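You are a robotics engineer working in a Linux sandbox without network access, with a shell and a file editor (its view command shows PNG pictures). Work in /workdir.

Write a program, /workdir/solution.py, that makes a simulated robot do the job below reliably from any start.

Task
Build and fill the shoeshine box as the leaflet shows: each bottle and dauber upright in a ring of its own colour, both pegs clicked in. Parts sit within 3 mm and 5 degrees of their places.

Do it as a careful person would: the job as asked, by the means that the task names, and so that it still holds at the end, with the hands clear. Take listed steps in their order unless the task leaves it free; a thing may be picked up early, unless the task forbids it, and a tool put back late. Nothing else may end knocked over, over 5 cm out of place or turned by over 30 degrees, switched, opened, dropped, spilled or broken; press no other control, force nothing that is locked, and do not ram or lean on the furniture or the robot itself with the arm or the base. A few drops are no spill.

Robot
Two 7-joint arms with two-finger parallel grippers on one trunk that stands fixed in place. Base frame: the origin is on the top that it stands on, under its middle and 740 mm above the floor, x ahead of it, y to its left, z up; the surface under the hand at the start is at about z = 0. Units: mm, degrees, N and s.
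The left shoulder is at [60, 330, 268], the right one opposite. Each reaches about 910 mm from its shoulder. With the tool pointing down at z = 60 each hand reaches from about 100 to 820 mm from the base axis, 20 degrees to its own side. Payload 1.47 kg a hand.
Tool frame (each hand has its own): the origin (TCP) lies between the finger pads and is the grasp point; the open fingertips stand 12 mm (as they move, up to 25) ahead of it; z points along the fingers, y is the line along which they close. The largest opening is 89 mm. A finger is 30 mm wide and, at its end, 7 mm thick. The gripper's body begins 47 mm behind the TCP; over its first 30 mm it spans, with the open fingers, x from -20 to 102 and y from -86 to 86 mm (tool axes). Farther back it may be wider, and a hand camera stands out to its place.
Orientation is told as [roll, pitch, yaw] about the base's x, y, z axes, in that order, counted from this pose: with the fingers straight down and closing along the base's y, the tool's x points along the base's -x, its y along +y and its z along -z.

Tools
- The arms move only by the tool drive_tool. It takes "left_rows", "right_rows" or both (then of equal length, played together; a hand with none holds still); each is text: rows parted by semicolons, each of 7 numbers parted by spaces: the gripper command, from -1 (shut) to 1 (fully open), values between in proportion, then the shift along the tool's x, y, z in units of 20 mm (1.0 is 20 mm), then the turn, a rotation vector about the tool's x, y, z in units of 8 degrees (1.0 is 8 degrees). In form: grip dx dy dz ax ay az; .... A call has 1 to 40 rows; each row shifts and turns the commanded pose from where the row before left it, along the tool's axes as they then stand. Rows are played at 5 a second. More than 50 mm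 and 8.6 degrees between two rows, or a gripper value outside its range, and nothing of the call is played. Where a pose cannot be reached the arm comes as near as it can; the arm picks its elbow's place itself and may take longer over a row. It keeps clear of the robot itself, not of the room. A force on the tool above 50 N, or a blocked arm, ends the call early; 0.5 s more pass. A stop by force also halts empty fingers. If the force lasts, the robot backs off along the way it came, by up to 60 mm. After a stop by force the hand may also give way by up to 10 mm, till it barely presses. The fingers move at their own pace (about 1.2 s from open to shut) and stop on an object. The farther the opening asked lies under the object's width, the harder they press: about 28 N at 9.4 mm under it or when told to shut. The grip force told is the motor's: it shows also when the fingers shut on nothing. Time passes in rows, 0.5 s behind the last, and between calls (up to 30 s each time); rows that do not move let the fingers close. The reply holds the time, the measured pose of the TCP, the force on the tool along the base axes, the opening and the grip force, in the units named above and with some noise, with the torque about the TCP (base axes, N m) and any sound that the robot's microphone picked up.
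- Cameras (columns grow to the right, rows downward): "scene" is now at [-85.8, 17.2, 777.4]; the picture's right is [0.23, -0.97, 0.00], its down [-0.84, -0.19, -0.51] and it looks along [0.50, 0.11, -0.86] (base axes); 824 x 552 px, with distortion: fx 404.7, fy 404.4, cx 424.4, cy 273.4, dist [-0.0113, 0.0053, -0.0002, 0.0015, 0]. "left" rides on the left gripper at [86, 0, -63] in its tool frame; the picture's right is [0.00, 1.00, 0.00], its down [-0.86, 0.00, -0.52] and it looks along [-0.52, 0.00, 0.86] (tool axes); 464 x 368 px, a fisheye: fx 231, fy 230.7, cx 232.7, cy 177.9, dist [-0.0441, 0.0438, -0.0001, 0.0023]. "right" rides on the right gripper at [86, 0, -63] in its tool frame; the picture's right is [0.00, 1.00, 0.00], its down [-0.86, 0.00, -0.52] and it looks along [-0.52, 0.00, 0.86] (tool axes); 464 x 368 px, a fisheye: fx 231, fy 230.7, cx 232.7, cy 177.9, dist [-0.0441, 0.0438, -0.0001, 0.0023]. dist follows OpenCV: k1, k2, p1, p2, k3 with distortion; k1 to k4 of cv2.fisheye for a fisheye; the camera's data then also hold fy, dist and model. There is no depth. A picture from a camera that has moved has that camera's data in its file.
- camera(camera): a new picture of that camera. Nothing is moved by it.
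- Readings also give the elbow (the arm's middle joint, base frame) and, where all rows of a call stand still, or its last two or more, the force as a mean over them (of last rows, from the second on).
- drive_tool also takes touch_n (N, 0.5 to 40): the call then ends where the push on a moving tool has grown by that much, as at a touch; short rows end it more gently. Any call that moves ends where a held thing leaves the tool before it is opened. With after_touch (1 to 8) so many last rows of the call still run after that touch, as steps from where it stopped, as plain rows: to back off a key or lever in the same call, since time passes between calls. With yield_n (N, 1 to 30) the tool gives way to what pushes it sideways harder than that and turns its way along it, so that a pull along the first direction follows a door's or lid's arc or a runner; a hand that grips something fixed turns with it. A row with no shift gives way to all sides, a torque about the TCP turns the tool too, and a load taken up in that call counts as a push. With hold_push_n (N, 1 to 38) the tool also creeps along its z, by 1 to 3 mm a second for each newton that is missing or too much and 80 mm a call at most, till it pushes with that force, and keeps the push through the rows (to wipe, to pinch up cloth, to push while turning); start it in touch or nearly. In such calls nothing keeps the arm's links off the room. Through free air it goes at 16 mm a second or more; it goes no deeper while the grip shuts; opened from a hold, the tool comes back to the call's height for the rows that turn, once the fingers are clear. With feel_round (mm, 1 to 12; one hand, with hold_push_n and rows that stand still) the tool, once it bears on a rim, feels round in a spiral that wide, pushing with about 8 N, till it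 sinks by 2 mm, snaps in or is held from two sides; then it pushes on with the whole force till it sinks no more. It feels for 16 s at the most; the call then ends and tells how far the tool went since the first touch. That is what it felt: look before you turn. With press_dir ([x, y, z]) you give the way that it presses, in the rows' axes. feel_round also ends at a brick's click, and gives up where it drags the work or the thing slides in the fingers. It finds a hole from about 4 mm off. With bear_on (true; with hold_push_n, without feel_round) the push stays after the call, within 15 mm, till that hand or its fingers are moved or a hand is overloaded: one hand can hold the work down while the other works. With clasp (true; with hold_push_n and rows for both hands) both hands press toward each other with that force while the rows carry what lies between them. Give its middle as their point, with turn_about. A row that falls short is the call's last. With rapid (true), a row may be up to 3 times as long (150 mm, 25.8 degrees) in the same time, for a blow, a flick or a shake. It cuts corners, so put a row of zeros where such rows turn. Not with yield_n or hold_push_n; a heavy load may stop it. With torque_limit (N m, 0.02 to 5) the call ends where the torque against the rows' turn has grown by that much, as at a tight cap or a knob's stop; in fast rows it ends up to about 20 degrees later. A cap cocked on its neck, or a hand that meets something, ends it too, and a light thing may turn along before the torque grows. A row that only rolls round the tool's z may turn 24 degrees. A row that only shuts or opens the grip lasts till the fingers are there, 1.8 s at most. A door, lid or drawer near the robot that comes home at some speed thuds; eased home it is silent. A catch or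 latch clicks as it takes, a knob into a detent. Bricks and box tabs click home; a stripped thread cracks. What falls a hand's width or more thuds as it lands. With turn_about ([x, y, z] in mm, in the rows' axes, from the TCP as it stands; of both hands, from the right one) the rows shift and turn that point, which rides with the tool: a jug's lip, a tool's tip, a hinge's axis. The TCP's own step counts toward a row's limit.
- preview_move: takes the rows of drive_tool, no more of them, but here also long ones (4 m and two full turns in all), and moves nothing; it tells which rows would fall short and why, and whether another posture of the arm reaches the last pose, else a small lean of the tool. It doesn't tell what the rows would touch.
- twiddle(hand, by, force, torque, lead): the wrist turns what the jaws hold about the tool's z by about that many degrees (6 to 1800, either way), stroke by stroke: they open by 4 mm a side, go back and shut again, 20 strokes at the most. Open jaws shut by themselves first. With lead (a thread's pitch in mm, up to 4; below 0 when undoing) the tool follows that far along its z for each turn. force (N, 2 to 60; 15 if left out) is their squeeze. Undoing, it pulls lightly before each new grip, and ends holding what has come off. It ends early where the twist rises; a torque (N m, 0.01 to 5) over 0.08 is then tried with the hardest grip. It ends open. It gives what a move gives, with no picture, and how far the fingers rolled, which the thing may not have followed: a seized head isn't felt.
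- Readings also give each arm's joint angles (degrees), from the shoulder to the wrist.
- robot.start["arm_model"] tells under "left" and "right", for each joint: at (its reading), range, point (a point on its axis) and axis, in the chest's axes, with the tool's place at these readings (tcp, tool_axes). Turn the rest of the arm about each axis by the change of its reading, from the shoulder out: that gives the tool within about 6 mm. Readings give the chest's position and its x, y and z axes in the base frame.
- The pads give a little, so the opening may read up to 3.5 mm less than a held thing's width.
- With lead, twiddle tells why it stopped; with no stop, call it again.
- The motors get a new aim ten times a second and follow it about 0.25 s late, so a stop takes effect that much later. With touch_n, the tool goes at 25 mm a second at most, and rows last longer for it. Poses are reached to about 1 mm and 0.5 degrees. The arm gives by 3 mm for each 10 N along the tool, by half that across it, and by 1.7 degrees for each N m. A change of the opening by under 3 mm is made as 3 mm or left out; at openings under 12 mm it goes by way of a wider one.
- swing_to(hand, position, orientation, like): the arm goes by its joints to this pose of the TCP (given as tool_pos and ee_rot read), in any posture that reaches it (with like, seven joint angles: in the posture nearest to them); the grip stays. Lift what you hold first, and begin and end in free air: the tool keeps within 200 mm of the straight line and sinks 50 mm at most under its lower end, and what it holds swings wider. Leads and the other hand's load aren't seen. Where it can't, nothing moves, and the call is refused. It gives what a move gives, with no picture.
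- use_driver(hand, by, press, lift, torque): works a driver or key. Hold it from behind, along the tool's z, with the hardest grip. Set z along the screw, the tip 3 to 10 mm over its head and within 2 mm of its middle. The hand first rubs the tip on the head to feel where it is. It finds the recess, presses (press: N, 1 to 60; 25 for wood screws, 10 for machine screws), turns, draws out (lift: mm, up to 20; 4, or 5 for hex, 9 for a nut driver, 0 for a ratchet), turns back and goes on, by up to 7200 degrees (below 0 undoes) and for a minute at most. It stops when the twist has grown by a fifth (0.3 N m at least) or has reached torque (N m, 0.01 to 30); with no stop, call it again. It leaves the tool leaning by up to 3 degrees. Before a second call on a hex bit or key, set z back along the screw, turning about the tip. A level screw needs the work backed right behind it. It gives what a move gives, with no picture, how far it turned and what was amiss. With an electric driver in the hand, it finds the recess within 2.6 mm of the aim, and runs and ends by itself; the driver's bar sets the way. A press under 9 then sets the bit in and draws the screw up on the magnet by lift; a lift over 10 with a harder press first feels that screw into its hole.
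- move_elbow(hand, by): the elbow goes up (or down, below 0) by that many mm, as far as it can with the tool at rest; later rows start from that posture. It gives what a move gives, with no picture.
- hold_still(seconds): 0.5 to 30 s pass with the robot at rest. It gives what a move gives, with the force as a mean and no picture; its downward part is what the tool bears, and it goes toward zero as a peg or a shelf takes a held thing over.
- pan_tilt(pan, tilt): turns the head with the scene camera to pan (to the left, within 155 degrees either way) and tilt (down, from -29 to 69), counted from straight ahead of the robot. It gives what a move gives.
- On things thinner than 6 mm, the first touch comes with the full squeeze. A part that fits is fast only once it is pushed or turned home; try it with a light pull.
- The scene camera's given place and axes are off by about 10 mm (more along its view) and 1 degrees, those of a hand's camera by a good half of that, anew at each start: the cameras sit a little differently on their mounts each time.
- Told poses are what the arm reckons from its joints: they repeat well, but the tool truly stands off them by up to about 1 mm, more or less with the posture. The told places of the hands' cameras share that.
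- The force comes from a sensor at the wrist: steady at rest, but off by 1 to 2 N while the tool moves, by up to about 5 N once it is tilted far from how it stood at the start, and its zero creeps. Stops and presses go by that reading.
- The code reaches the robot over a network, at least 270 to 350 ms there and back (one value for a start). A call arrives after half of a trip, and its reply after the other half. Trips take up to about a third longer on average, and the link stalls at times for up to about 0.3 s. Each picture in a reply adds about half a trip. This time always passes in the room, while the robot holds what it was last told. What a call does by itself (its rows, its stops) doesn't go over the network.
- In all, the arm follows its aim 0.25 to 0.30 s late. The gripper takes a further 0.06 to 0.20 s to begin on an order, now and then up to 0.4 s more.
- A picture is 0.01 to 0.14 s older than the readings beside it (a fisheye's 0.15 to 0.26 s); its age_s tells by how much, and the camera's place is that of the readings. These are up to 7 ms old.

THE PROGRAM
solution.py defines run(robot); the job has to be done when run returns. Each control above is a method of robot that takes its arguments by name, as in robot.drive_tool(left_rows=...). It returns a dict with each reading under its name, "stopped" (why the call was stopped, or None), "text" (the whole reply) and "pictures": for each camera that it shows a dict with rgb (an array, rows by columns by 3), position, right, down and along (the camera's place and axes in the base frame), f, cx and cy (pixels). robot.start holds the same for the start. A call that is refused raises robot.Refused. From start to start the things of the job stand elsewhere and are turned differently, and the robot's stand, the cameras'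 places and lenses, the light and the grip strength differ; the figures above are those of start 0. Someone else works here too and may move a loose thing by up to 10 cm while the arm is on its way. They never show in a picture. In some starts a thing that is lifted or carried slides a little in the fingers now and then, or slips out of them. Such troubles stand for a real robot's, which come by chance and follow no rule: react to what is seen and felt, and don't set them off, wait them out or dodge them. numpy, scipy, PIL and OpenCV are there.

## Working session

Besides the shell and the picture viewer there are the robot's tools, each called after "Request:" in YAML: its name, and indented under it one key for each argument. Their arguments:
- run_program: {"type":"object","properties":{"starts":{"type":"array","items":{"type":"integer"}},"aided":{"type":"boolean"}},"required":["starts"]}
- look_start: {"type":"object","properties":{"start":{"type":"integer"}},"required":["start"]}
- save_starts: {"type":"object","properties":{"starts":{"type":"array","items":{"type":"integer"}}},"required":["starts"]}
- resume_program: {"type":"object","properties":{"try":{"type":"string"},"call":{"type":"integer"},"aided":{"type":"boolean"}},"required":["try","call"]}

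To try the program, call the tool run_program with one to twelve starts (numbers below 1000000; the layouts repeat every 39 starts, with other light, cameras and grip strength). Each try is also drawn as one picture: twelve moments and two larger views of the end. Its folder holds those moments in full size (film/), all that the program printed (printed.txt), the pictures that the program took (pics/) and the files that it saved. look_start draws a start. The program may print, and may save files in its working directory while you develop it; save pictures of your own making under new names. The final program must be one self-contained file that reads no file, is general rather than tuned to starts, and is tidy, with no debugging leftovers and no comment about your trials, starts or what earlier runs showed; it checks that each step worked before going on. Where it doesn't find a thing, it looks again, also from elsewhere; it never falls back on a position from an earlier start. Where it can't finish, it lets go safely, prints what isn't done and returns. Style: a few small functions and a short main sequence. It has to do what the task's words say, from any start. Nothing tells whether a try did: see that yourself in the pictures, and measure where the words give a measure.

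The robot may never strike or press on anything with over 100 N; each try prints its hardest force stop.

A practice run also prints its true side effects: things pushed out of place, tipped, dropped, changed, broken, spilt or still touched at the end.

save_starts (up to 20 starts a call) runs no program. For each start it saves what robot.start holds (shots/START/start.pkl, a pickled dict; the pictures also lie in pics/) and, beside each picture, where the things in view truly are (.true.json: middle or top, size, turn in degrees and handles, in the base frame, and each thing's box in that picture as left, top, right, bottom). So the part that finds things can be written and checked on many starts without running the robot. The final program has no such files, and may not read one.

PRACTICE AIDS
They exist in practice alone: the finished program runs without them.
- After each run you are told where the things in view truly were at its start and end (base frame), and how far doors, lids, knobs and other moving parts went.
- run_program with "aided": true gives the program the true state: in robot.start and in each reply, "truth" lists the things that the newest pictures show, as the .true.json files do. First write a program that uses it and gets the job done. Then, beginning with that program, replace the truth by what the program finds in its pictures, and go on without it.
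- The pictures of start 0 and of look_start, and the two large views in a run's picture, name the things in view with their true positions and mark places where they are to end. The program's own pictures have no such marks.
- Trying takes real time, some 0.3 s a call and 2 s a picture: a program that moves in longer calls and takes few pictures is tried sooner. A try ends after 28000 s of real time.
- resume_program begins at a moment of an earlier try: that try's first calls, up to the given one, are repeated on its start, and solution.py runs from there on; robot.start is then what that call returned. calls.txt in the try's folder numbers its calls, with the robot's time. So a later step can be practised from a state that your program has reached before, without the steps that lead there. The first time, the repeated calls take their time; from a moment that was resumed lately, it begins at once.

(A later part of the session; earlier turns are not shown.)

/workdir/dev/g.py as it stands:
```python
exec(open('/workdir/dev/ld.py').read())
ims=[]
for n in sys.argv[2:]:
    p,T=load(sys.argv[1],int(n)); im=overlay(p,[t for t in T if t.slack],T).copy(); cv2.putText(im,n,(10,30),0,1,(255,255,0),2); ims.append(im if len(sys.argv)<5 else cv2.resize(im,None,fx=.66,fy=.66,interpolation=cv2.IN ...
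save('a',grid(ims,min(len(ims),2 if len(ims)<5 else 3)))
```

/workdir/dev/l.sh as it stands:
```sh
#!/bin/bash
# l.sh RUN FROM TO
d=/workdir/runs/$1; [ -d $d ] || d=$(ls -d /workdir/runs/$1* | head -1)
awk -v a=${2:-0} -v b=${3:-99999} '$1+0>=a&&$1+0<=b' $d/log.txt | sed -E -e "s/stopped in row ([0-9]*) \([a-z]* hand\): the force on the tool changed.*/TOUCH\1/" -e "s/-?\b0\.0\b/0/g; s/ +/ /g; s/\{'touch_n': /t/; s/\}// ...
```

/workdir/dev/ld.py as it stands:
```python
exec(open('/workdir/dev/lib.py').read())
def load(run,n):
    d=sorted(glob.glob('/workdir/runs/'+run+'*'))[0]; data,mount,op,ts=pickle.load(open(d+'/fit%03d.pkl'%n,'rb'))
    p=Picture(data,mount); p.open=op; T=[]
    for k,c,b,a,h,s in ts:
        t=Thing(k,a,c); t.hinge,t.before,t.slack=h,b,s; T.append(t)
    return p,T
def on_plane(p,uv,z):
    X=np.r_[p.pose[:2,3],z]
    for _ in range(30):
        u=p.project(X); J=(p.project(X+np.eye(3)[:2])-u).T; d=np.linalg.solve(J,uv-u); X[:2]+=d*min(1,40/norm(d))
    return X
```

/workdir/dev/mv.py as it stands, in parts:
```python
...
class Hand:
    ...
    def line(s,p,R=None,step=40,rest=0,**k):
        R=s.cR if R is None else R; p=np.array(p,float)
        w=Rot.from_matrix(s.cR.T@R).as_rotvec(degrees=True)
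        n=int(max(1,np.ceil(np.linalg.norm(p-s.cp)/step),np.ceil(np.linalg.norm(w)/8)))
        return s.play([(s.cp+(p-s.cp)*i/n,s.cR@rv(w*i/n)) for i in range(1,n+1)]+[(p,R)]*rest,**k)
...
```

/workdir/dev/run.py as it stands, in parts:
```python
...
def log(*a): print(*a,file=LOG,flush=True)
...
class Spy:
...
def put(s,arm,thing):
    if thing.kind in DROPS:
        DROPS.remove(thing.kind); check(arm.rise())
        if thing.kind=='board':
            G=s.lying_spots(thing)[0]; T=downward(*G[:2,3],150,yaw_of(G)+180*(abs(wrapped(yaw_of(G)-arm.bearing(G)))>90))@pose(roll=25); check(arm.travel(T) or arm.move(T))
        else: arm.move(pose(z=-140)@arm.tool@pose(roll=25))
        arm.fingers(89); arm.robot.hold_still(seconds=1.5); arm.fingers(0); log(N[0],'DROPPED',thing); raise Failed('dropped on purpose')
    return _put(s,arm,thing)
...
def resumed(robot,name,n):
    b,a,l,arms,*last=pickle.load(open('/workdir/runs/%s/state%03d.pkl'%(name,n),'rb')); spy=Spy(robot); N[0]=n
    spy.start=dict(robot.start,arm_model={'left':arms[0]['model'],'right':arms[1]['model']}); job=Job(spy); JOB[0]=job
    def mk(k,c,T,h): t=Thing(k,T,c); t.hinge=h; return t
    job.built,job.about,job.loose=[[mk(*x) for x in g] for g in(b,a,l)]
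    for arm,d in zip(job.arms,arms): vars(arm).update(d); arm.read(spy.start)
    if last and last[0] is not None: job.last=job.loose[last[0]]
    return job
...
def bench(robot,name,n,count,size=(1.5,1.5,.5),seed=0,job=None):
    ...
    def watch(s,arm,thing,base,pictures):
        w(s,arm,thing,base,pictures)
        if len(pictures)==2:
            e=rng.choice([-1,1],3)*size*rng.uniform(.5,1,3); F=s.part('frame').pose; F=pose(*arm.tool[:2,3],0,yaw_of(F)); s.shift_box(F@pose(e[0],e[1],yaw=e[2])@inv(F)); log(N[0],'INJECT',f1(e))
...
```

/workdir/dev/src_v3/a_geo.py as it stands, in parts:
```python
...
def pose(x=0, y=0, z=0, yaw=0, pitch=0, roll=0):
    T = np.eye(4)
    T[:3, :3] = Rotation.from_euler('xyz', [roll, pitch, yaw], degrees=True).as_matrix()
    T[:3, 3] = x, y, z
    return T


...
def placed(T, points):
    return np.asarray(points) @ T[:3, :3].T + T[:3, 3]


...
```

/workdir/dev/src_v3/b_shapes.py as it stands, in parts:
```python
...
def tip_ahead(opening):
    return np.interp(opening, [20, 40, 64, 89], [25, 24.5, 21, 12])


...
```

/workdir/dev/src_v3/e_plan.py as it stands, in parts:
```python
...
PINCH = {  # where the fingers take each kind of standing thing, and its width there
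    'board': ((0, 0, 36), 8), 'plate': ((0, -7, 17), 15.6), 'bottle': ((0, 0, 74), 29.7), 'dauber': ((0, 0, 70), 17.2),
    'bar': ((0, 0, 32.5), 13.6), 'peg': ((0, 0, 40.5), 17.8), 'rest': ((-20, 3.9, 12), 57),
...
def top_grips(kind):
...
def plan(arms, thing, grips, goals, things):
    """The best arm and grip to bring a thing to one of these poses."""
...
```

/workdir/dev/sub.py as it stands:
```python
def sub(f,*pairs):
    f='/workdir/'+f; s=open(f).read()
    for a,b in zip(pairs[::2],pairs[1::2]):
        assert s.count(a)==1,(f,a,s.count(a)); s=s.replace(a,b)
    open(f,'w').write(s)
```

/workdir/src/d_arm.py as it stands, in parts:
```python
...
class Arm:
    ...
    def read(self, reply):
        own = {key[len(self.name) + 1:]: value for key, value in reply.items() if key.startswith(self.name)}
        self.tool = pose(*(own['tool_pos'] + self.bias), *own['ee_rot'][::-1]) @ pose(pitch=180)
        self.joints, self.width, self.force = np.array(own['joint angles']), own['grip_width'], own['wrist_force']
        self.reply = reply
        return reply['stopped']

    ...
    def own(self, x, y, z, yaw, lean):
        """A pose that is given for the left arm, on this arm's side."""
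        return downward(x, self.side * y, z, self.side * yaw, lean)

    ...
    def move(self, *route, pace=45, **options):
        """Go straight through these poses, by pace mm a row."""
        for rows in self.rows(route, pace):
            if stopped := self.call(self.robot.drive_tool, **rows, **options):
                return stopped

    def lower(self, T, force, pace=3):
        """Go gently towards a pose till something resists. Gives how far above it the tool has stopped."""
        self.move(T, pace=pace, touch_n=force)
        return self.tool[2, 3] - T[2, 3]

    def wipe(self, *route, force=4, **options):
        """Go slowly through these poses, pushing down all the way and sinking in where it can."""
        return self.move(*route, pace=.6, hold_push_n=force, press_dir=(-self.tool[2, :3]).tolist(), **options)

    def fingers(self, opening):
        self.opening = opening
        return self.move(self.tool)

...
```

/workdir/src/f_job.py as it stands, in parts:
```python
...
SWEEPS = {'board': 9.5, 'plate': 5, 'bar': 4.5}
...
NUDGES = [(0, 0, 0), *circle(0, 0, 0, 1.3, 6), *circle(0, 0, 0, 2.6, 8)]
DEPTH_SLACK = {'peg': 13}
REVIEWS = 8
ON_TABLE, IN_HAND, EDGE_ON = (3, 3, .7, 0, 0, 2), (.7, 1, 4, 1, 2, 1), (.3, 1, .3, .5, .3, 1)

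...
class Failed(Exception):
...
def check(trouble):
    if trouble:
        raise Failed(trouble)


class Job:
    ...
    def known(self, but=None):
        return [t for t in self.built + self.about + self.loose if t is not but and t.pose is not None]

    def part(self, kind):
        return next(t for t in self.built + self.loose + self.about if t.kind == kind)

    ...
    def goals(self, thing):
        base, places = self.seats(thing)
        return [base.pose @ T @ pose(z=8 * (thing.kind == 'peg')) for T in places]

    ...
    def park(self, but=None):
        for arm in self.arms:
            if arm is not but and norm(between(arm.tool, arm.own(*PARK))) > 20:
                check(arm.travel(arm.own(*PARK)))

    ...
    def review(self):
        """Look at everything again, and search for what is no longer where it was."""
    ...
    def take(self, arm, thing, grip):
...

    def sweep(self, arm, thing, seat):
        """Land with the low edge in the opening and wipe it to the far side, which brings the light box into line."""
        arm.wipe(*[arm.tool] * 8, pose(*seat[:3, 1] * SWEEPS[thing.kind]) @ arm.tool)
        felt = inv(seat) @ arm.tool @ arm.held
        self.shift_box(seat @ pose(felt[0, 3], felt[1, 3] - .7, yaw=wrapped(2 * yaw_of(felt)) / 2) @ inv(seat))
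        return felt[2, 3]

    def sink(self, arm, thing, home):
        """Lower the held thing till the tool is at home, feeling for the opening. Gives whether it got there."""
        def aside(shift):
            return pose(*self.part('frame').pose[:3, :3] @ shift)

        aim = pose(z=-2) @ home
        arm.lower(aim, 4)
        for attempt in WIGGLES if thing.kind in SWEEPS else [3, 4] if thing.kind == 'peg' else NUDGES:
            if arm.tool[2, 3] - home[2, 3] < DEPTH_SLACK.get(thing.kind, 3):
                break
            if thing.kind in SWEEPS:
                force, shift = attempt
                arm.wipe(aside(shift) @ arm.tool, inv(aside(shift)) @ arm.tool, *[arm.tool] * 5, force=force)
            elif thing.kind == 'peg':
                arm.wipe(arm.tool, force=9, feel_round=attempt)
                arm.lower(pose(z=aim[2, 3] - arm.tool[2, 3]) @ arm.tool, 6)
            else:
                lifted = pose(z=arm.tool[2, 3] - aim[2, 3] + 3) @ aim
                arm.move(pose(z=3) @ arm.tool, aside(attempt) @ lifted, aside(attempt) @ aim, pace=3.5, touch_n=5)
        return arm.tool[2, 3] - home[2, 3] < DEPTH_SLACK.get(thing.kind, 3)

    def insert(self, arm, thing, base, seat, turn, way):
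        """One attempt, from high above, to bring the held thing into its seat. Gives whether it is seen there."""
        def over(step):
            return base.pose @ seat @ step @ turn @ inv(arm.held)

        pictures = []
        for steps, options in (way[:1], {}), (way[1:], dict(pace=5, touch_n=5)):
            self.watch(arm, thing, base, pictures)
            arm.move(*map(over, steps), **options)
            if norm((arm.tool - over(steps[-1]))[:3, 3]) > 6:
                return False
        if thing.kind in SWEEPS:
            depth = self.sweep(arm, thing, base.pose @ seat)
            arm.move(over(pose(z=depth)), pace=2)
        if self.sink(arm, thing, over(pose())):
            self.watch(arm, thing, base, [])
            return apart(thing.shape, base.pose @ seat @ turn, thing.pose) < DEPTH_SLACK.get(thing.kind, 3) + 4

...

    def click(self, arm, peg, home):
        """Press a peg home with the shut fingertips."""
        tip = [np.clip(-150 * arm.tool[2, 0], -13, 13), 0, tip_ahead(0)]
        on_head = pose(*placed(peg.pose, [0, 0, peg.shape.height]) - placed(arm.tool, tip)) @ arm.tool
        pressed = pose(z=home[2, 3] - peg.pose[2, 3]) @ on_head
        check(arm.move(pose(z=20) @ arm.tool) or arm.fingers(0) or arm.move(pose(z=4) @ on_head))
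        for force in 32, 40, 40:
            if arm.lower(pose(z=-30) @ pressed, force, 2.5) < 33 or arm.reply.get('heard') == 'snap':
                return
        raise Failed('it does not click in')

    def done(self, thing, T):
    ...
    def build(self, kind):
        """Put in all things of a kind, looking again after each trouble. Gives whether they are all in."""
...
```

```bash
cd /workdir; W=130 dev/l.sh 030 71 150 | grep -v 'lower'; python3 dev/g.py 030 142 144
```

```text
72 NEWPLACE shoeshine frame [229.0, 73.0, 75.0] [0, 150.0] -95.0 tools [290.4 709.7 360.2] [240.4 -289.0 58.3]
72 NEWPLACE cream bottle [245.0, 561.0, 44.0] [0, 87.0] 162.0 tools [290.4 709.7 360.2] [240.4 -289.0 58.3]
72 NEWPLACE cream dauber [108.0, 409.0, 43.0] [0, 86.0] 65.0 tools [290.4 709.7 360.2] [240.4 -289.0 58.3]
72 NEWPLACE cream bottle [365.0, 86.0, 44.0] [0, 87.0] -87.0 tools [290.4 709.7 360.2] [240.4 -289.0 58.3]
72 NEWPLACE cream dauber [231.0, 315.0, 43.0] [0, 86.0] -173.0 tools [290.4 709.7 360.2] [240.4 -289.0 58.3]
72 NEWPLACE cream bottle [247.0, 431.0, 44.0] [0, 87.0] 71.0 tools [290.4 709.7 360.2] [240.4 -289.0 58.3]
72 NEWPLACE cream dauber [497.0, 20.0, 43.0] [0, 86.0] 137.0 tools [290.4 709.7 360.2] [240.4 -289.0 58.3]
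72 NEWPLACE cream bottle [169.0, 291.0, 44.0] [0, 87.0] -9.0 tools [290.4 709.7 360.2] [240.4 -289.0 58.3]
72 NEWPLACE cream dauber [457.0, 142.0, 43.0] [0, 86.0] 118.0 tools [290.4 709.7 360.2] [240.4 -289.0 58.3]
72 NEWPLACE hole plate [430.0, 339.0, 16.0] [0, 32.0] -77.0 tools [290.4 709.7 360.2] [240.4 -289.0 58.3]
72 NEWPLACE top bar [367.0, -322.0, 19.0] [0, 38.0] -97.0 tools [290.4 709.7 360.2] [240.4 -289.0 58.3]
72 NEWPLACE footrest [465.0, -152.0, 14.0] [0, 27.0] 88.0 tools [290.4 709.7 360.2] [240.4 -289.0 58.3]
72 NEWPLACE lock peg [593.0, -250.0, 21.0] [0, 41.0] -114.0 tools [290.4 709.7 360.2] [240.4 -289.0 58.3]
72 NEWPLACE lock peg [512.0, -302.0, 21.0] [0, 41.0] -144.0 tools [290.4 709.7 360.2] [240.4 -289.0 58.3]
 78 fit1 board [0 -0.9 0.1 -0.1 -0.1 -0.1] q0.78 err[-0.8 -1.2 -0.4] 0.5
 78 fit1 frame [0.6 0 -0.5 0 0 -0.1] q0.78 err[-1.0 -0.2 0.1] 0.2
 80 fit1 board [0 0 0.1 -0.1 -0.1 0] q0.92 err[-0.6 -1.8 0.1] 0.1
 80 fit2 frame [-0.1 0 0.1 0 0 0] q0.72 err[-1.0 -0.3 0.2] 0.2
80 INJECT [0.8 0.8 0.5]
 81 r t5 z125.8 F [-1.4 -3.2 -1.3] M [0.02, 0.01, 0.11] w 8.0 
 82 r {'hold_push_n': 4 z112.0 F [-3.3 -2.8 0.3] M [-0.15, 0.12, -0.13] w 8.0 
 84 r t4 z111.8 F [-1.0 -0.6 0] M [-0.07, 0.08, -0.14] w 8.0 TOUCH3
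 85 r {'hold_push_n': 4 z98.1 F [-3.2 -0.6 0.8] M [0.05, 0.14, -0.07] w 8.0 
 86 r {'hold_push_n': 5 z74.6 F [-2.3 -0.3 -0.8] M [0.05, 0.08, -0.01] w 8.0 
 87 r {'hold_push_n': 8 z64.6 F [-4.7 -4.9 7.2] M [0.17, 0.15, 0.02] w 8.0 
 88 fit1 board [0 0.1 0.1 -0.1 -0.1 0] q0.99 err[-0.2 -1.2 -0.7] 0.6
 88 fit1 frame [1.2 2.4 -0.5 0 0 0.1] q0.76 err[-3.9 -0.8 -0.3] 0.7
88 insert True [-0.2 4.1 0.7 0.2 0.6 -0.1]
 96 fit1 board [0 -0.1 0.1 0.1 -0.1 0] q0.81 err[-0.7 -2.0 -0.8] -0.3
 96 fit1 frame [-0.3 -3.2 0.1 0 0 -0.2] q0.82 err[-0.8 -1.2 -0.2] -0.5
 98 fit1 board [0 0 0.1 0 -0.1 0] q0.89 err[-0.8 -1.8 -0.9] -0.4
 98 fit2 frame [0.1 -0.1 0.4 0 0 0.1] q0.76 err[-0.8 -1.1 0.2] -0.4
98 INJECT [-1.2 1.3 0.4]
 99 r t5 z126.8 F [0.1 0.8 -1.5] M [0.14, -0.02, -0.02] w 8.0 
 100 r {'hold_push_n': 4 z105.9 F [-4.3 1.3 1.8] M [0, 0.19, -0.15] w 8.0 
 102 r t4 z97.1 F [-0.6 0.5 -1.9] M [0.16, 0, -0.07] w 8.0 TOUCH5
 103 r {'hold_push_n': 4 z68.9 F [-0.6 0.5 -0.8] M [0.02, 0.01, -0.07] w 8.0 
 104 r {'hold_push_n': 5 z64.6 F [-1.9 -1.4 4.3] M [-0.01, 0.07, -0.16] w 8.0 
 105 fit1 board [0 0.2 0.1 -0.1 -0.1 0.1] q1.00 err[-0.9 -1.2 -0.9] -0.4
 105 fit1 frame [1.5 1.6 -0.3 0 0 0] q0.79 err[-4.5 -0.4 -0.1] 0.8
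105 insert True [1.4 4.0 0.2 0.3 0.3 -0.2]
 113 fit1 board [0 -0.2 0.1 0.2 -0.1 -0.1] q0.88 err[-0.2 -1.3 -0.6] 0
 113 fit1 frame [0.2 -3.6 0.1 0 0 -0.4] q0.79 err[-0.9 -0.5 0] 0.4
 115 fit1 board [0 0.1 0.1 0 -0.1 0] q0.92 err[-0.6 -2.2 -1.6] 0.5
 115 fit2 frame [-0.1 0.1 0 0 0 0.1] q0.78 err[-1.0 -0.6 0] 0.4
115 INJECT [0.8 1.4 -0.3]
 116 r t5 z127.5 F [-1.1 -2.3 -1.3] M [-0.08, 0.02, 0.11] w 8.0 
 117 r {'hold_push_n': 4 z112.0 F [-3.6 -4.3 2.7] M [0.17, 0.15, 0.11] w 8.0 
 119 r t4 z110.7 F [-0.4 -1.0 -1.0] M [0.02, -0.02, -0.01] w 8.0 TOUCH3
 120 r {'hold_push_n': 4 z106.9 F [-1.0 0.2 2.4] M [0.09, 0.01, 0.1] w 8.0 
 121 r {'hold_push_n': 5 z106.5 F [-1.8 -0.9 4.1] M [0.13, 0.01, 0.12] w 8.0 
 122 r {'hold_push_n': 8 z77.0 F [0.2 3.0 0.3] M [-0.09, 0.03, 0.09] w 8.0 
122 insert None [-0.7 1.2 11.6 0.6 -0.1 0]
 130 fit1 board [0 -0.2 0.1 0 -0.1 0.2] q0.81 err[-0.8 -2.1 2.3] 0.2
 130 fit1 frame [0.8 -1.1 0.2 0 0 0.1] q0.80 err[-0.7 -0.8 0.3] 0.4
 132 fit1 board [0 0 0.1 -0.1 -0.1 0] q0.92 err[-0.5 -1.3 2.4] -0.3
 132 fit2 frame [0.1 -0.2 0.2 0 0 0] q0.73 err[-0.6 -0.7 0.5] 0.4
132 INJECT [0.9 1.4 0.4]
 133 r t5 z127.3 F [-1.7 -3.7 -1.4] M [-0.07, 0.07, 0.14] w 8.0 
 134 r {'hold_push_n': 4 z111.9 F [-1.3 -1.0 -0.6] M [0, 0.01, -0.08] w 8.0 
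 136 r t4 z67.9 F [-0.5 0.2 -0.3] M [0.01, -0.04, -0.05] w 8.0 TOUCH17
 137 fit1 board [0 0.1 0.1 0 -0.1 0] q0.97 err[-1.4 -1.0 2.1] -0.5
 137 fit1 frame [0.5 -1.3 -0.4 0 0 0.2] q0.61 err[0.2 -1.4 0.1] -0.3
137 insert True [-0.4 -0.4 3.0 0.1 -0.2 -0.2]
 145 fit1 board [0 -0.1 0.1 0.1 0 0.1] q0.76 err[-1.4 -1.0 3.9] -0.2
 145 fit1 frame [0.4 1.0 -0.4 0 0 -0.2] q0.78 err[-0.8 -0.9 -0.3] -0.5
 147 fit1 board [0 -0.6 0 -0.8 -0.1 0] q0.78 err[-1.2 -0.8 10.2] 0.3
 147 fit2 frame [-0.1 -0.3 0.3 0 0 0] q0.72 err[-0.6 -1.0 0] -0.5
147 INJECT [-0.8 -0.8 -0.4]
 148 r t5 z128.1 F [1.3 2.0 0.5] M [-0.17, -0.04, 0.12] w 8.0 
 149 r {'hold_push_n': 4 z121.6 F [-1.7 3.0 0.3] M [0.14, 0.06, -0.06] w 8.0 Traceback (most recent call last):
  File "/workdir/dev/g.py", line 4, in <module>
    p,T=load(sys.argv[1],int(n)); im=overlay(p,[t for t in T if t.slack],T).copy(); cv2.putText(im,n,(10,30),0,1,(255,255,0),2); ims.append(im if len(sys.argv)<5 else cv2.resize(im,None,fx=.66,fy=.66,interpolation=cv2.INTER_AREA))
        ~~~~^^^^^^^^^^^^^^^^^^^^
  File "<string>", line 3, in load
FileNotFoundError: [Errno 2] No such file or directory: '/workdir/runs/030_start16/fit142.pkl'
```

View /workdir/v/a.png

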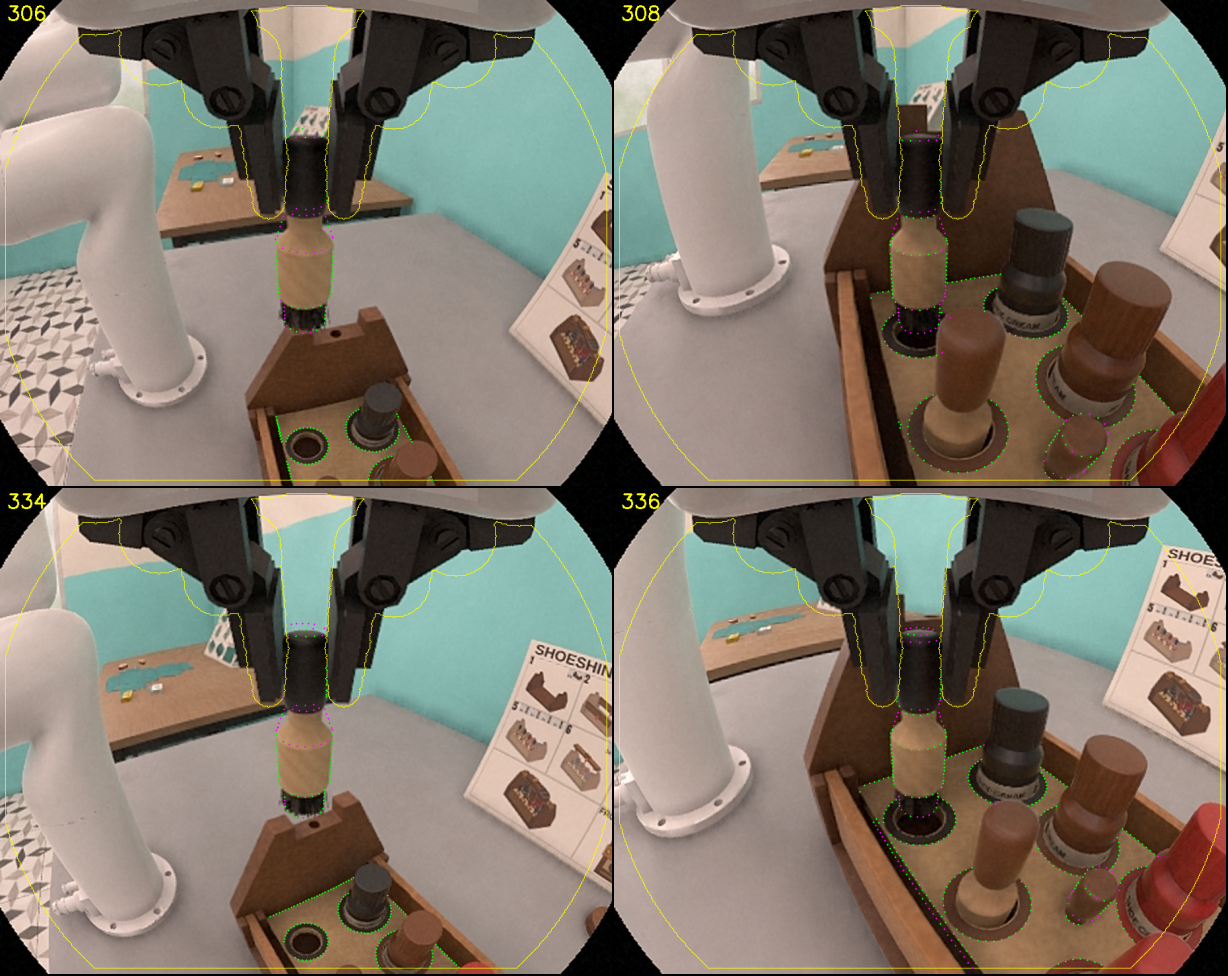

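```bash
cd /workdir; W=110 dev/l.sh 030 150 250 | grep -v 'lower' | grep -v 'fit1 frame'
```

```text
 151 r t4 z116.8 F [-1.0 1.2 -1.9] M [0.07, -0.02, -0.05] w 8.0 TOUCH4
 152 r {'hold_push_n': 4 z97.2 F [-3.3 1.0 0.6] M [0, 0.15, -0.04] w 8.0 
 153 r {'hold_push_n': 5 z83.1 F [-3.1 1.8 0.6] M [0.04, 0.05, -0.05] w 8.0 
 154 r {'hold_push_n': 8 z75.7 F [-5.6 0.4 7.1] M [0.02, 0.11, -0.06] w 8.0 
154 insert None [0 0.6 10.5 0.1 0.2 0.1]
 162 fit1 board [0 0.5 0 0 0 0.3] q0.58 err[-0.5 -0.5 10.2] -0.1
 164 fit1 board [0 0 0 0 0 -0.1] q0.54 err[-0.7 -1.4 9.5] -0.6
 164 fit2 frame [-0.2 0.1 0.1 0 0 0.1] q0.75 err[-1.1 -0.3 0.2] 0.3
164 INJECT [-1.2 1.0 0.5]
 165 r t5 z127.2 F [-0.3 0.2 -1.3] M [-0.03, -0.02, -0.02] w 8.0 
 166 r {'hold_push_n': 4 z122.1 F [-3.2 -0.4 3.7] M [0.28, 0.17, -0.09] w 8.0 
 168 r t4 z75.5 F [-1.1 0.4 -1.0] M [0.19, 0, -0.22] w 8.0 TOUCH18
 169 r {'hold_push_n': 4 z75.4 F [-2.1 -1.1 3.4] M [0.17, 0.02, -0.22] w 8.0 
 170 r {'hold_push_n': 5 z75.4 F [-2.4 -1.2 3.8] M [0.05, 0.04, -0.28] w 8.0 
 171 r {'hold_push_n': 8 z75.4 F [-3.5 -0.8 7.4] M [-0.06, 0.09, -0.31] w 8.0 
171 insert None [0.2 0.9 10.2 -0.1 -0.2 -0.1]
 179 fit1 board [0 -0.1 0 0 0 0.1] q0.56 err[-1.0 -0.7 9.7] -0.6
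 181 fit1 board [0 -0.1 0 0 -0.1 -0.1] q0.53 err[-0.9 -0.9 9.5] -0.4
 181 fit2 frame [-0.2 -0.1 0 0 0 0] q0.74 err[-0.7 -0.3 0.1] 0.3
181 INJECT [1.2 1.3 -0.3]
 182 r t5 z127.9 F [-0.2 -2.0 -1.1] M [-0.08, 0.07, 0.04] w 8.0 
 183 r {'hold_push_n': 4 z123.3 F [-2.3 -3.6 1.5] M [0.18, 0.13, 0.19] w 8.4 
 185 r t4 z75.5 F [-0.6 -0.2 -0.1] M [0.06, 0.02, -0.22] w 8.0 TOUCH18
 186 r {'hold_push_n': 4 z75.4 F [-1.7 -1.2 4.4] M [-0.16, 0.08, -0.22] w 8.0 
 187 r {'hold_push_n': 5 z75.4 F [-1.5 -1.0 4.2] M [-0.06, 0.11, -0.17] w 8.0 
 188 r {'hold_push_n': 8 z75.2 F [-2.8 -0.9 7.4] M [0.06, 0.13, -0.19] w 8.0 
188 insert None [-0.7 1.6 9.4 0.4 0.3 0]
 196 fit1 board [0 -0.1 0.1 0 -0.1 -0.2] q0.24 err[-1.4 -0.6 8.8] -0.2
 196 fit1 board [0 0.5 0 0 0 -0.2] q0.60 err[-1.4 1.5 8.5] -0.3
 198 fit1 board [0 0.1 0 0 0 -0.1] q0.57 err[-1.3 2.8 8.6] tilt0/8
 198 fit2 frame [0.5 -0.4 0.7 0 0 -0.1] q0.70 err[-0.8 -0.4 0.5] -0.5
198 INJECT [1.3 1.1 -0.3]
 199 r t5 z129.4 F [-0.4 -1.6 1.0] M [0, 0.12, 0.64] w 8.4 
 200 r {'hold_push_n': 4 z124.5 F [-4.0 -1.1 1.2] M [0.22, 0.3, 0.45] w 8.4 
 202 r t4 z122.5 F [-1.1 -0.1 -1.0] M [-0.03, 0.08, 0.28] w 8.4 TOUCH3
 203 r {'hold_push_n': 4 z119.1 F [0.3 -3.6 4.5] M [-0.12, 0.12, 0.62] w 8.4 
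 204 r {'hold_push_n': 5 z119.1 F [0.4 -1.7 3.8] M [-0.11, 0.14, 0.61] w 8.4 
 205 r {'hold_push_n': 8 z118.6 F [-0.6 -4.0 7.3] M [0.01, 0.19, 0.67] w 8.4 
205 insert None [2.0 3.7 52.7 0.2 0 0.4]
 213 fit1 board [0 -0.1 0 0 0 -0.2] q0.61 err[-0.9 2.7 8.7] tilt0/9
 215 fit1 board [0 0.1 0 0 0 0] q0.55 err[-0.8 2.5 8.8] tilt0/10
 215 fit2 frame [-0.2 -1.2 -0.4 0 0 -0.8] q0.30 err[-6.5 -0.2 -0.7] 2.0
```

```bash
cd /workdir; cat > /tmp/e.py <<'EOF'
exec(open('/workdir/dev/sub.py').read())
sub('src/e_plan.py',"'board': ((0, 0, 36), 8)","'board': ((0, 0, 33), 8)")
sub('src/f_job.py',"DEPTH_SLACK = {'peg': 13}","DEPTH_SLACK = {'peg': 13, 'board': 14}\nPRESSES = {'peg': (32, 40, 40), 'board': (10, 20, 30)}",
'''    def sweep(self, arm, thing, seat):
        """Land with the low edge in the opening and wipe it to the far side, which brings the light box into line."""
        arm.wipe(*[arm.tool] * 8, pose(*seat[:3, 1] * SWEEPS[thing.kind]) @ arm.tool)
        felt = inv(seat) @ arm.tool @ arm.held
''','''    def sweep(self, arm, thing, seat, unloaded):
        """Land with the low edge in the opening and wipe it to the far side, which brings the light box into line."""
        arm.wipe(*[arm.tool] * 8, pose(*seat[:3, 1] * SWEEPS[thing.kind]) @ arm.tool)
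        felt = inv(seat) @ pose(*GIVE * (arm.force - unloaded)[:2]) @ arm.tool @ arm.held
''',
"""            self.watch(arm, thing, base, pictures)
            arm.move(*map(over, steps), **options)
""","""            self.watch(arm, thing, base, pictures)
            unloaded = arm.force
            arm.move(*map(over, steps), **options)
""",
"self.sweep(arm, thing, base.pose @ seat)","self.sweep(arm, thing, base.pose @ seat, unloaded)",
"""        if thing.kind == 'peg':
            self.click(arm, thing, T)
""","""        if thing.kind in PRESSES:
            self.press(arm, thing, T)
""",
'''    def click(self, arm, peg, home):
        """Press a peg home with the shut fingertips."""
        tip = [np.clip(-150 * arm.tool[2, 0], -13, 13), 0, tip_ahead(0)]
        on_head = pose(*placed(peg.pose, [0, 0, peg.shape.height]) - placed(arm.tool, tip)) @ arm.tool
        pressed = pose(z=home[2, 3] - peg.pose[2, 3]) @ on_head
        check(arm.move(pose(z=20) @ arm.tool) or arm.fingers(0) or arm.move(pose(z=4) @ on_head))
        for force in 32, 40, 40:
            if arm.lower(pose(z=-30) @ pressed, force, 2.5) < 33 or arm.reply.get('heard') == 'snap':
                return
        raise Failed('it does not click in')
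''','''    def press(self, arm, thing, home):
        """Press a thing with the shut fingertips till it clicks or is felt to be at home."""
        tip = placed(arm.tool, [np.clip(-150 * arm.tool[2, 0], -13, 13), 0, tip_ahead(0)])
        top = placed(thing.pose, [placed(inv(thing.pose), tip)[0] * (thing.kind == 'board'), 0, thing.shape.height])
        on_top = pose(*top - tip) @ arm.tool
        pressed = pose(z=home[2, 3] - thing.pose[2, 3]) @ on_top
        check(arm.move(pose(z=top[2] - tip[2] + 10) @ arm.tool) or arm.fingers(0) or arm.move(pose(z=5) @ on_top))
        for force in PRESSES[thing.kind]:
            if arm.lower(pose(z=-30) @ pressed, force, 2.5) < 33 or arm.reply.get('heard') == 'snap':
                return
        raise Failed('it does not go home')
''',
"REVIEWS = 8\n","GIVE = .25  # how far arm and pads yield sideways for each newton\nREVIEWS = 8\n")
sub('src/d_arm.py',"""        self.joints, self.width, self.force = np.array(own['joint angles']), own['grip_width'], own['wrist_force']
        self.reply = reply""","""        self.joints, self.force = np.array(own['joint angles']), np.array(own['wrist_force'])
        self.width, self.reply = own['grip_width'], reply""")
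EOF
python3 /tmp/e.py
cat > solution.py <<'EOF'
exec(open('/workdir/dev/run.py').read())
def run(robot):
    job,arm,thing=bench(robot,'029_start16',71,3)
    job.put(arm,thing)
    p=job.part('plate'); b=plan(job.arms,p,top_grips('plate'),job.goals(p),job.known()); job.park(but=b.arm); job.take(*b[1:])
    bench(robot,0,0,3,job=job); job.put(b.arm,p)
    p=job.part('bar'); b=plan(job.arms,p,top_grips('bar'),job.goals(p),job.known()); job.park(but=b.arm); job.take(*b[1:])
    bench(robot,0,0,6,job=job); log(TIME)
EOF
sed -i 's/if N\[0\]>35: log(N\[0\],.NEWPLACE/if JOB[0] and len(ALL)>15: log(N[0],'"'"'NEWPLACE/' dev/run.py; grep -n NEWPLACE dev/run.py
```

```text
29:            if JOB[0] and len(ALL)>15: log(N[0],'NEWPLACE',t['name'],t['centre'],t['foot_top_z'],t['yaw'],'tools',*[f1(a.tool[:3,3]) for a in JOB[0].arms])
```

Request:
resume_program:
  try: "029_start16"
  call: 71
  aided: true

```text
start 16: the program crashed; ended at 213 s after 33 calls; force stops 0; side effects: none; picture: runs/031_start16/film.png
truly, at the start (base frame, mm): shoeshine frame middle [229.0, 73.0, 75.0], turned -95.0 degrees; side board middle [240.0, -290.0, 31.0], turned -90.0 degrees; side board middle [290.0, -290.0, 31.0], turned -90.0 degrees; cream bottle middle [245.0, 561.0, 44.0], turned 162.0 degrees; cream dauber middle [108.0, 409.0, 43.0], turned 65.0 degrees; cream bottle middle [365.0, 86.0, 44.0], turned -87.0 degrees; cream dauber middle [231.0, 315.0, 43.0], turned -173.0 degrees; cream bottle middle [247.0, 431.0, 44.0], turned 71.0 degrees; cream dauber middle [497.0, 20.0, 43.0], turned 137.0 degrees; cream bottle middle [169.0, 291.0, 44.0], turned -9.0 degrees; cream dauber middle [457.0, 142.0, 43.0], turned 118.0 degrees; hole plate middle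 [430.0, 339.0, 16.0], turned -77.0 degrees; top bar middle [367.0, -322.0, 19.0], turned -97.0 degrees; footrest middle [465.0, -152.0, 14.0], turned 88.0 degrees; lock peg middle [593.0, -250.0, 21.0], turned -114.0 degrees; lock peg middle [512.0, -302.0, 21.0], turned -144.0 degrees
truly, at the end (base frame, mm): shoeshine frame middle [229.0, 74.0, 75.0], turned -94.0 degrees; side board middle [324.0, 6.0, 25.0], turned 79.0 degrees; side board middle [162.0, 79.0, 38.0], turned -94.0 degrees; cream bottle middle [245.0, 561.0, 44.0], turned 162.0 degrees; cream dauber middle [108.0, 409.0, 43.0], turned 65.0 degrees; cream bottle middle [365.0, 86.0, 44.0], turned -87.0 degrees; cream dauber middle [231.0, 315.0, 43.0], turned -173.0 degrees; cream bottle middle [247.0, 431.0, 44.0], turned 71.0 degrees; cream dauber middle [497.0, 20.0, 43.0], turned 137.0 degrees; cream bottle middle [169.0, 291.0, 44.0], turned -9.0 degrees; cream dauber middle [457.0, 142.0, 43.0], turned 118.0 degrees; hole plate middle [430.0, 339.0, 16.0], turned -77.0 degrees; top bar middle [367.0, -322.0, 19.0], turned -97.0 degrees; footrest middle [465.0, -152.0, 14.0], turned 88.0 degrees; lock peg middle [593.0, -250.0, 21.0], turned -114.0 degrees; lock peg middle [512.0, -302.0, 21.0], turned -144.0 degrees
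Traceback (most recent call last):
  File "solution.py", line 3, in run
    job,arm,thing=bench(robot,'029_start16',71,3)
                  ~~~~~^^^^^^^^^^^^^^^^^^^^^^^^^^
  File "<string>", line 113, in bench
  File "/workdir/src/f_job.py", line 254, in approach
    check(trouble)
    ~~~~~^^^^^^^^^
  File "/workdir/src/f_job.py", line 36, in check
    raise Failed(trouble)
<run_path>.Failed: stopped in row 2 (right hand): the held thing left the tool; the commanded pose is now the measured one
```

```bash
cd /workdir; W=110 dev/l.sh 031 0 500 | grep -v 'lower' | grep -v 'fit[12] '
```

```text
80 INJECT [0.8 0.8 0.5]
 81 r t5 z126.6 F [-0.8 -3.4 -1.1] M [-0.04, 0, 0.01] w 8.0 
 82 r {'hold_push_n': 4 z112.0 F [-3.9 -2.4 1.3] M [-0.08, 0.19, -0.13] w 8.0 
 84 r t4 z67.7 F [-0.3 -0.1 -0.1] M [0.17, 0.01, -0.05] w 8.0 TOUCH17
85 insert True [1.6 4.3 3.6 0.2 -0.2 -0.2]
95 INJECT [-1.2 1.3 0.4]
 96 r t5 z127.4 F [-0.4 -1.7 -1.4] M [0.02, 0.05, 0.03] w 8.0 
 97 r {'hold_push_n': 4 z108.0 F [-2.3 -0.3 -0.7] M [0.05, 0.14, -0.11] w 8.0 
 99 r t4 z94.2 F [1.3 -0.2 -1.9] M [0.05, -0.02, -0.18] w 8.0 TOUCH7
 100 r {'hold_push_n': 4 z67.7 F [0.7 -0.4 3.8] M [-0.22, -0.04, -0.1] w 8.0 
101 insert True [1.1 -0.6 3.3 0.1 0 0.1]
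 104 r { z305.1 F [0.1 0 -0.8] M [0.03, 0, -0.01] w 0 {'heard': 'thud'} stopped in row 2 (right hand): the hel
```

```bash
cd /workdir; tail -3 runs/031_start16/calls.txt; cat > solution.py <<'EOF'
exec(open('/workdir/dev/run.py').read())
def run(robot):
    job=resumed(robot,'029_start16',71); N[0]=104; job.review()
    for kind in 'board', 'plate':
        if not job.build(kind): break
    p=job.part('bar'); b=plan(job.arms,p,top_grips('bar'),job.goals(p),job.known()); job.park(but=b.arm); job.take(*b[1:])
    bench(robot,0,0,5,job=job); log(TIME)
EOF
```

```text
102 210.1 s drive_tool
103 211.7 s drive_tool
104 213.1 s drive_tool
```

Request:
resume_program:
  try: "031_start16"
  call: 104
  aided: true

```text
start 16: the program ran to its end; ended at 822 s after 294 calls; force stops 0; side effects: shine bar is still touched; picture: runs/032_start16/film.png
truly, at the start (base frame, mm): shoeshine frame middle [229.0, 73.0, 75.0], turned -95.0 degrees; side board middle [240.0, -290.0, 31.0], turned -90.0 degrees; side board middle [290.0, -290.0, 31.0], turned -90.0 degrees; cream bottle middle [245.0, 561.0, 44.0], turned 162.0 degrees; cream dauber middle [108.0, 409.0, 43.0], turned 65.0 degrees; cream bottle middle [365.0, 86.0, 44.0], turned -87.0 degrees; cream dauber middle [231.0, 315.0, 43.0], turned -173.0 degrees; cream bottle middle [247.0, 431.0, 44.0], turned 71.0 degrees; cream dauber middle [497.0, 20.0, 43.0], turned 137.0 degrees; cream bottle middle [169.0, 291.0, 44.0], turned -9.0 degrees; cream dauber middle [457.0, 142.0, 43.0], turned 118.0 degrees; hole plate middle [430.0, 339.0, 16.0], turned -77.0 degrees; top bar middle [367.0, -322.0, 19.0], turned -97.0 degrees; footrest middle [465.0, -152.0, 14.0], turned 88.0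 degrees; lock peg middle [593.0, -250.0, 21.0], turned -114.0 degrees; lock peg middle [512.0, -302.0, 21.0], turned -144.0 degrees
truly, at the end (base frame, mm): shoeshine frame middle [230.0, 76.0, 75.0], turned -96.0 degrees; side board middle [297.0, 68.0, 38.0], turned 84.0 degrees; side board middle [162.0, 83.0, 38.0], turned -96.0 degrees; cream bottle middle [365.0, 86.0, 44.0], turned -87.0 degrees; cream dauber middle [231.0, 315.0, 43.0], turned -173.0 degrees; cream dauber middle [497.0, 20.0, 43.0], turned 137.0 degrees; cream bottle middle [169.0, 291.0, 44.0], turned -9.0 degrees; cream dauber middle [457.0, 142.0, 43.0], turned 118.0 degrees; hole plate middle [230.0, 76.0, 54.0], turned -96.0 degrees; top bar middle [230.0, 75.0, 199.0], turned -96.0 degrees; footrest middle [465.0, -152.0, 14.0], turned 88.0 degrees; lock peg middle [593.0, -250.0, 21.0], turned -114.0 degrees; lock peg middle [512.0, -302.0, 21.0], turned -144.0 degrees; leaflet middle [642.0, 2.0, 133.0], turned -93.0 degrees
board: no grip reaches it
board: no grip reaches it
bar [(True, 319), (True, 334), (True, 349), (False, 365), (True, 382)]
```

```bash
cd /workdir; W=110 dev/l.sh 032 0 900 | grep -v 'lower' | grep -v 'fit[12] '
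```

```text
104 review
 109 fingers 89 -> 88.8 
 123 r { z359.6 F [0.1 -0.3 0.1] M [0.04, 0.02, -0.01] w 88.8 {'heard': 'thud, thud'} 
 123 fingers 89 -> 88.8 
136 search12 board q0.92 [287.2 78.6 11.7] err[125.2 -0.4 -26.3] -0.4 15s
136 search12 board q0.91 [285.9 78.8 7.9] err[123.9 -0.2 -30.1] -0.3 14s
136 review
 137 fingers 89 -> 88.8 
 151 fingers 89 -> 88.8 
164 search12 board q0.46 [268.6 -322.1 10.2] err[-18.4 382.9 -14.8] -29.7 15s
191 search4 board q0.56 [277.0 -292.7 16.4] err[115.0 -371.7 -21.6] 4.1 5s
192 review
 198 fingers 89 -> 88.8 
 212 fingers 89 -> 88.8 
225 search12 board q0.54 [272.9 -714.8 32.4] err[-14.1 -9.8 7.4] 0.5 14s
248 search3 board q0.85 [287.0 -706.5 25.4] err[0 -1.5 0.4] 0.3 5s
248 take right board [286.9 -706.6 48.4] twist-1 lean0 w8
 257 r t5 z47.5 F [0.5 0.4 -0.2] M [-0.06, 0.07, -0.02] w 24.0 
 258 fingers 0 -> 8.0 
258 put right board
 268 r t5 z123.0 F [1.1 2.5 -0.5] M [0.06, -0.01, 0.06] w 8.0 
 269 r {'hold_push_n': 4 z103.0 F [-3.5 2.6 1.3] M [-0.15, 0.23, -0.09] w 8.0 
 271 r t4 z83.2 F [1.8 -0.6 -1.2] M [0.03, 0.07, -0.01] w 8.0 TOUCH9
 272 r {'hold_push_n': 4 z66.7 F [3.7 0.2 0.5] M [-0.01, 0.06, -0.01] w 8.0 
273 insert True [-1.0 1.5 6.7 0.1 0.2 0]
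 274 fingers 16 -> 16.0 
 276 fingers 0 -> 0 
 278 r t10 z87.5 F [0.4 -0.7 1.3] M [0, 0.1, -0.01] w 0 TOUCH9
284 take left plate [422.6 338.1 32.0] twist12 lean-0 w16
 291 l t5 z33.1 F [0.9 0.3 1.9] M [-0.03, 0.1, 0] w 31.6 TOUCH19
 292 fingers 0 -> 15.6 
292 put left plate
 300 l t5 z103.9 F [0.5 -3.3 0.8] M [-0.03, 0.12, 0.02] w 15.6 
 301 l {'hold_push_n': 4 z97.8 F [-5.0 -1.5 3.7] M [-0.11, 0.13, -0.02] w 15.6 
 303 l t4 z71.3 F [0.6 0.1 1.6] M [0.01, 0.07, -0.03] w 15.6 TOUCH10
304 insert True [0.4 0.2 0.4 0.1 0 -0.1]
 305 fingers 23.6 -> 23.6 
311 take right bar [366.5 -321.7 47.5] twist82 lean0 w14
 318 r t5 z47.8 F [0.4 0.2 0.2] M [-0.03, 0.05, -0.01] w 30.0 TOUCH16
 319 fingers 0 -> 14.0 
327 INJECT [0.8 0.8 0.5]
 328 r t5 z192.9 F [0.3 0.5 -0.7] M [0.08, 0.11, 0.06] w 14.0 
 329 r {'hold_push_n': 4 z183.4 F [4.5 -3.3 3.0] M [0.18, 0.03, 0.1] w 14.0 
 331 r t4 z180.2 F [0.4 -1.0 -1.2] M [0.01, -0.01, -0.07] w 14.0 TOUCH3
 332 r {'hold_push_n': 4 z175.7 F [0.6 0.2 2.6] M [-0.34, 0.04, -0.05] w 14.0 
333 insert True [-1.4 0.4 -0.3 0.3 0 0.1]
343 INJECT [-1.2 1.3 0.4]
 344 r t5 z193.6 F [0.4 0.2 -1.1] M [-0.04, 0.06, -0.01] w 14.0 
 345 r {'hold_push_n': 4 z176.5 F [6.8 -1.7 2.8] M [0, -0.07, 0.01] w 14.0 
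 347 r t4 z175.6 F [2.1 1.6 0.2] M [0.02, 0, 0] w 14.0 TOUCH2
348 insert True [-0.8 0.3 -0.8 -0.1 0 0.2]
358 INJECT [0.8 1.4 -0.3]
 359 r t5 z193.3 F [0.4 0.5 -0.9] M [0.05, 0.12, 0.05] w 14.0 
 360 r {'hold_push_n': 4 z184.0 F [4.8 -3.6 2.4] M [0.01, 0, 0.19] w 14.0 
 362 r t4 z183.1 F [1.3 -2.5 0.2] M [0.02, 0.08, -0.02] w 14.0 TOUCH2
 363 r {'hold_push_n': 4 z175.5 F [1.1 -1.2 2.4] M [-0.02, 0.03, -0.01] w 14.0 
364 insert True [-1.9 0.4 -0.7 0.1 0 0.1]
374 INJECT [0.9 1.4 0.4]
 375 r t5 z194.6 F [1.1 -0.3 -1.1] M [0.06, 0.18, 0] w 14.0 
 376 r {'hold_push_n': 4 z183.5 F [7.6 -2.6 4.3] M [0.31, 0, -0.15] w 14.0 
 378 r t4 z181.0 F [2.9 -0.4 0.7] M [0.21, 0.01, -0.09] w 14.0 TOUCH4
 379 r {'hold_push_n': 4 z180.8 F [3.3 -2.2 3.6] M [0.31, -0.04, -0.1] w 14.0 
 380 r {'hold_push_n': 5 z180.8 F [2.9 -3.2 5.5] M [0.26, 0, -0.09] w 14.0 
 381 r {'hold_push_n': 8 z180.8 F [2.6 -1.3 6.7] M [0.15, 0, -0.14] w 14.0 
381 insert None [-0.1 3.7 5.1 -0.1 0 -0.1]
391 INJECT [-0.8 -0.8 -0.4]
 392 r t5 z194.2 F [1.2 -0.3 -1.1] M [0.05, 0.17, -0.01] w 14.0 
 393 r {'hold_push_n': 4 z182.5 F [6.1 -0.6 1.1] M [-0.12, 0.07, 0.25] w 14.0 
 395 r t4 z180.7 F [-1.8 0.3 -1.4] M [-0.05, 0.22, 0.01] w 14.0 TOUCH3
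 396 r {'hold_push_n': 4 z176.4 F [-3.3 -0.4 3.7] M [-0.1, 0.17, 0.14] w 14.0 
397 insert True [-1.3 -0.7 -0.3 0.2 -0.1 0.1]
{'swing_to': array([ 77. , 176.7]), 'preview_move': array([21. , 9.06]), 'drive_tool': array([130. , 380.75]),
```

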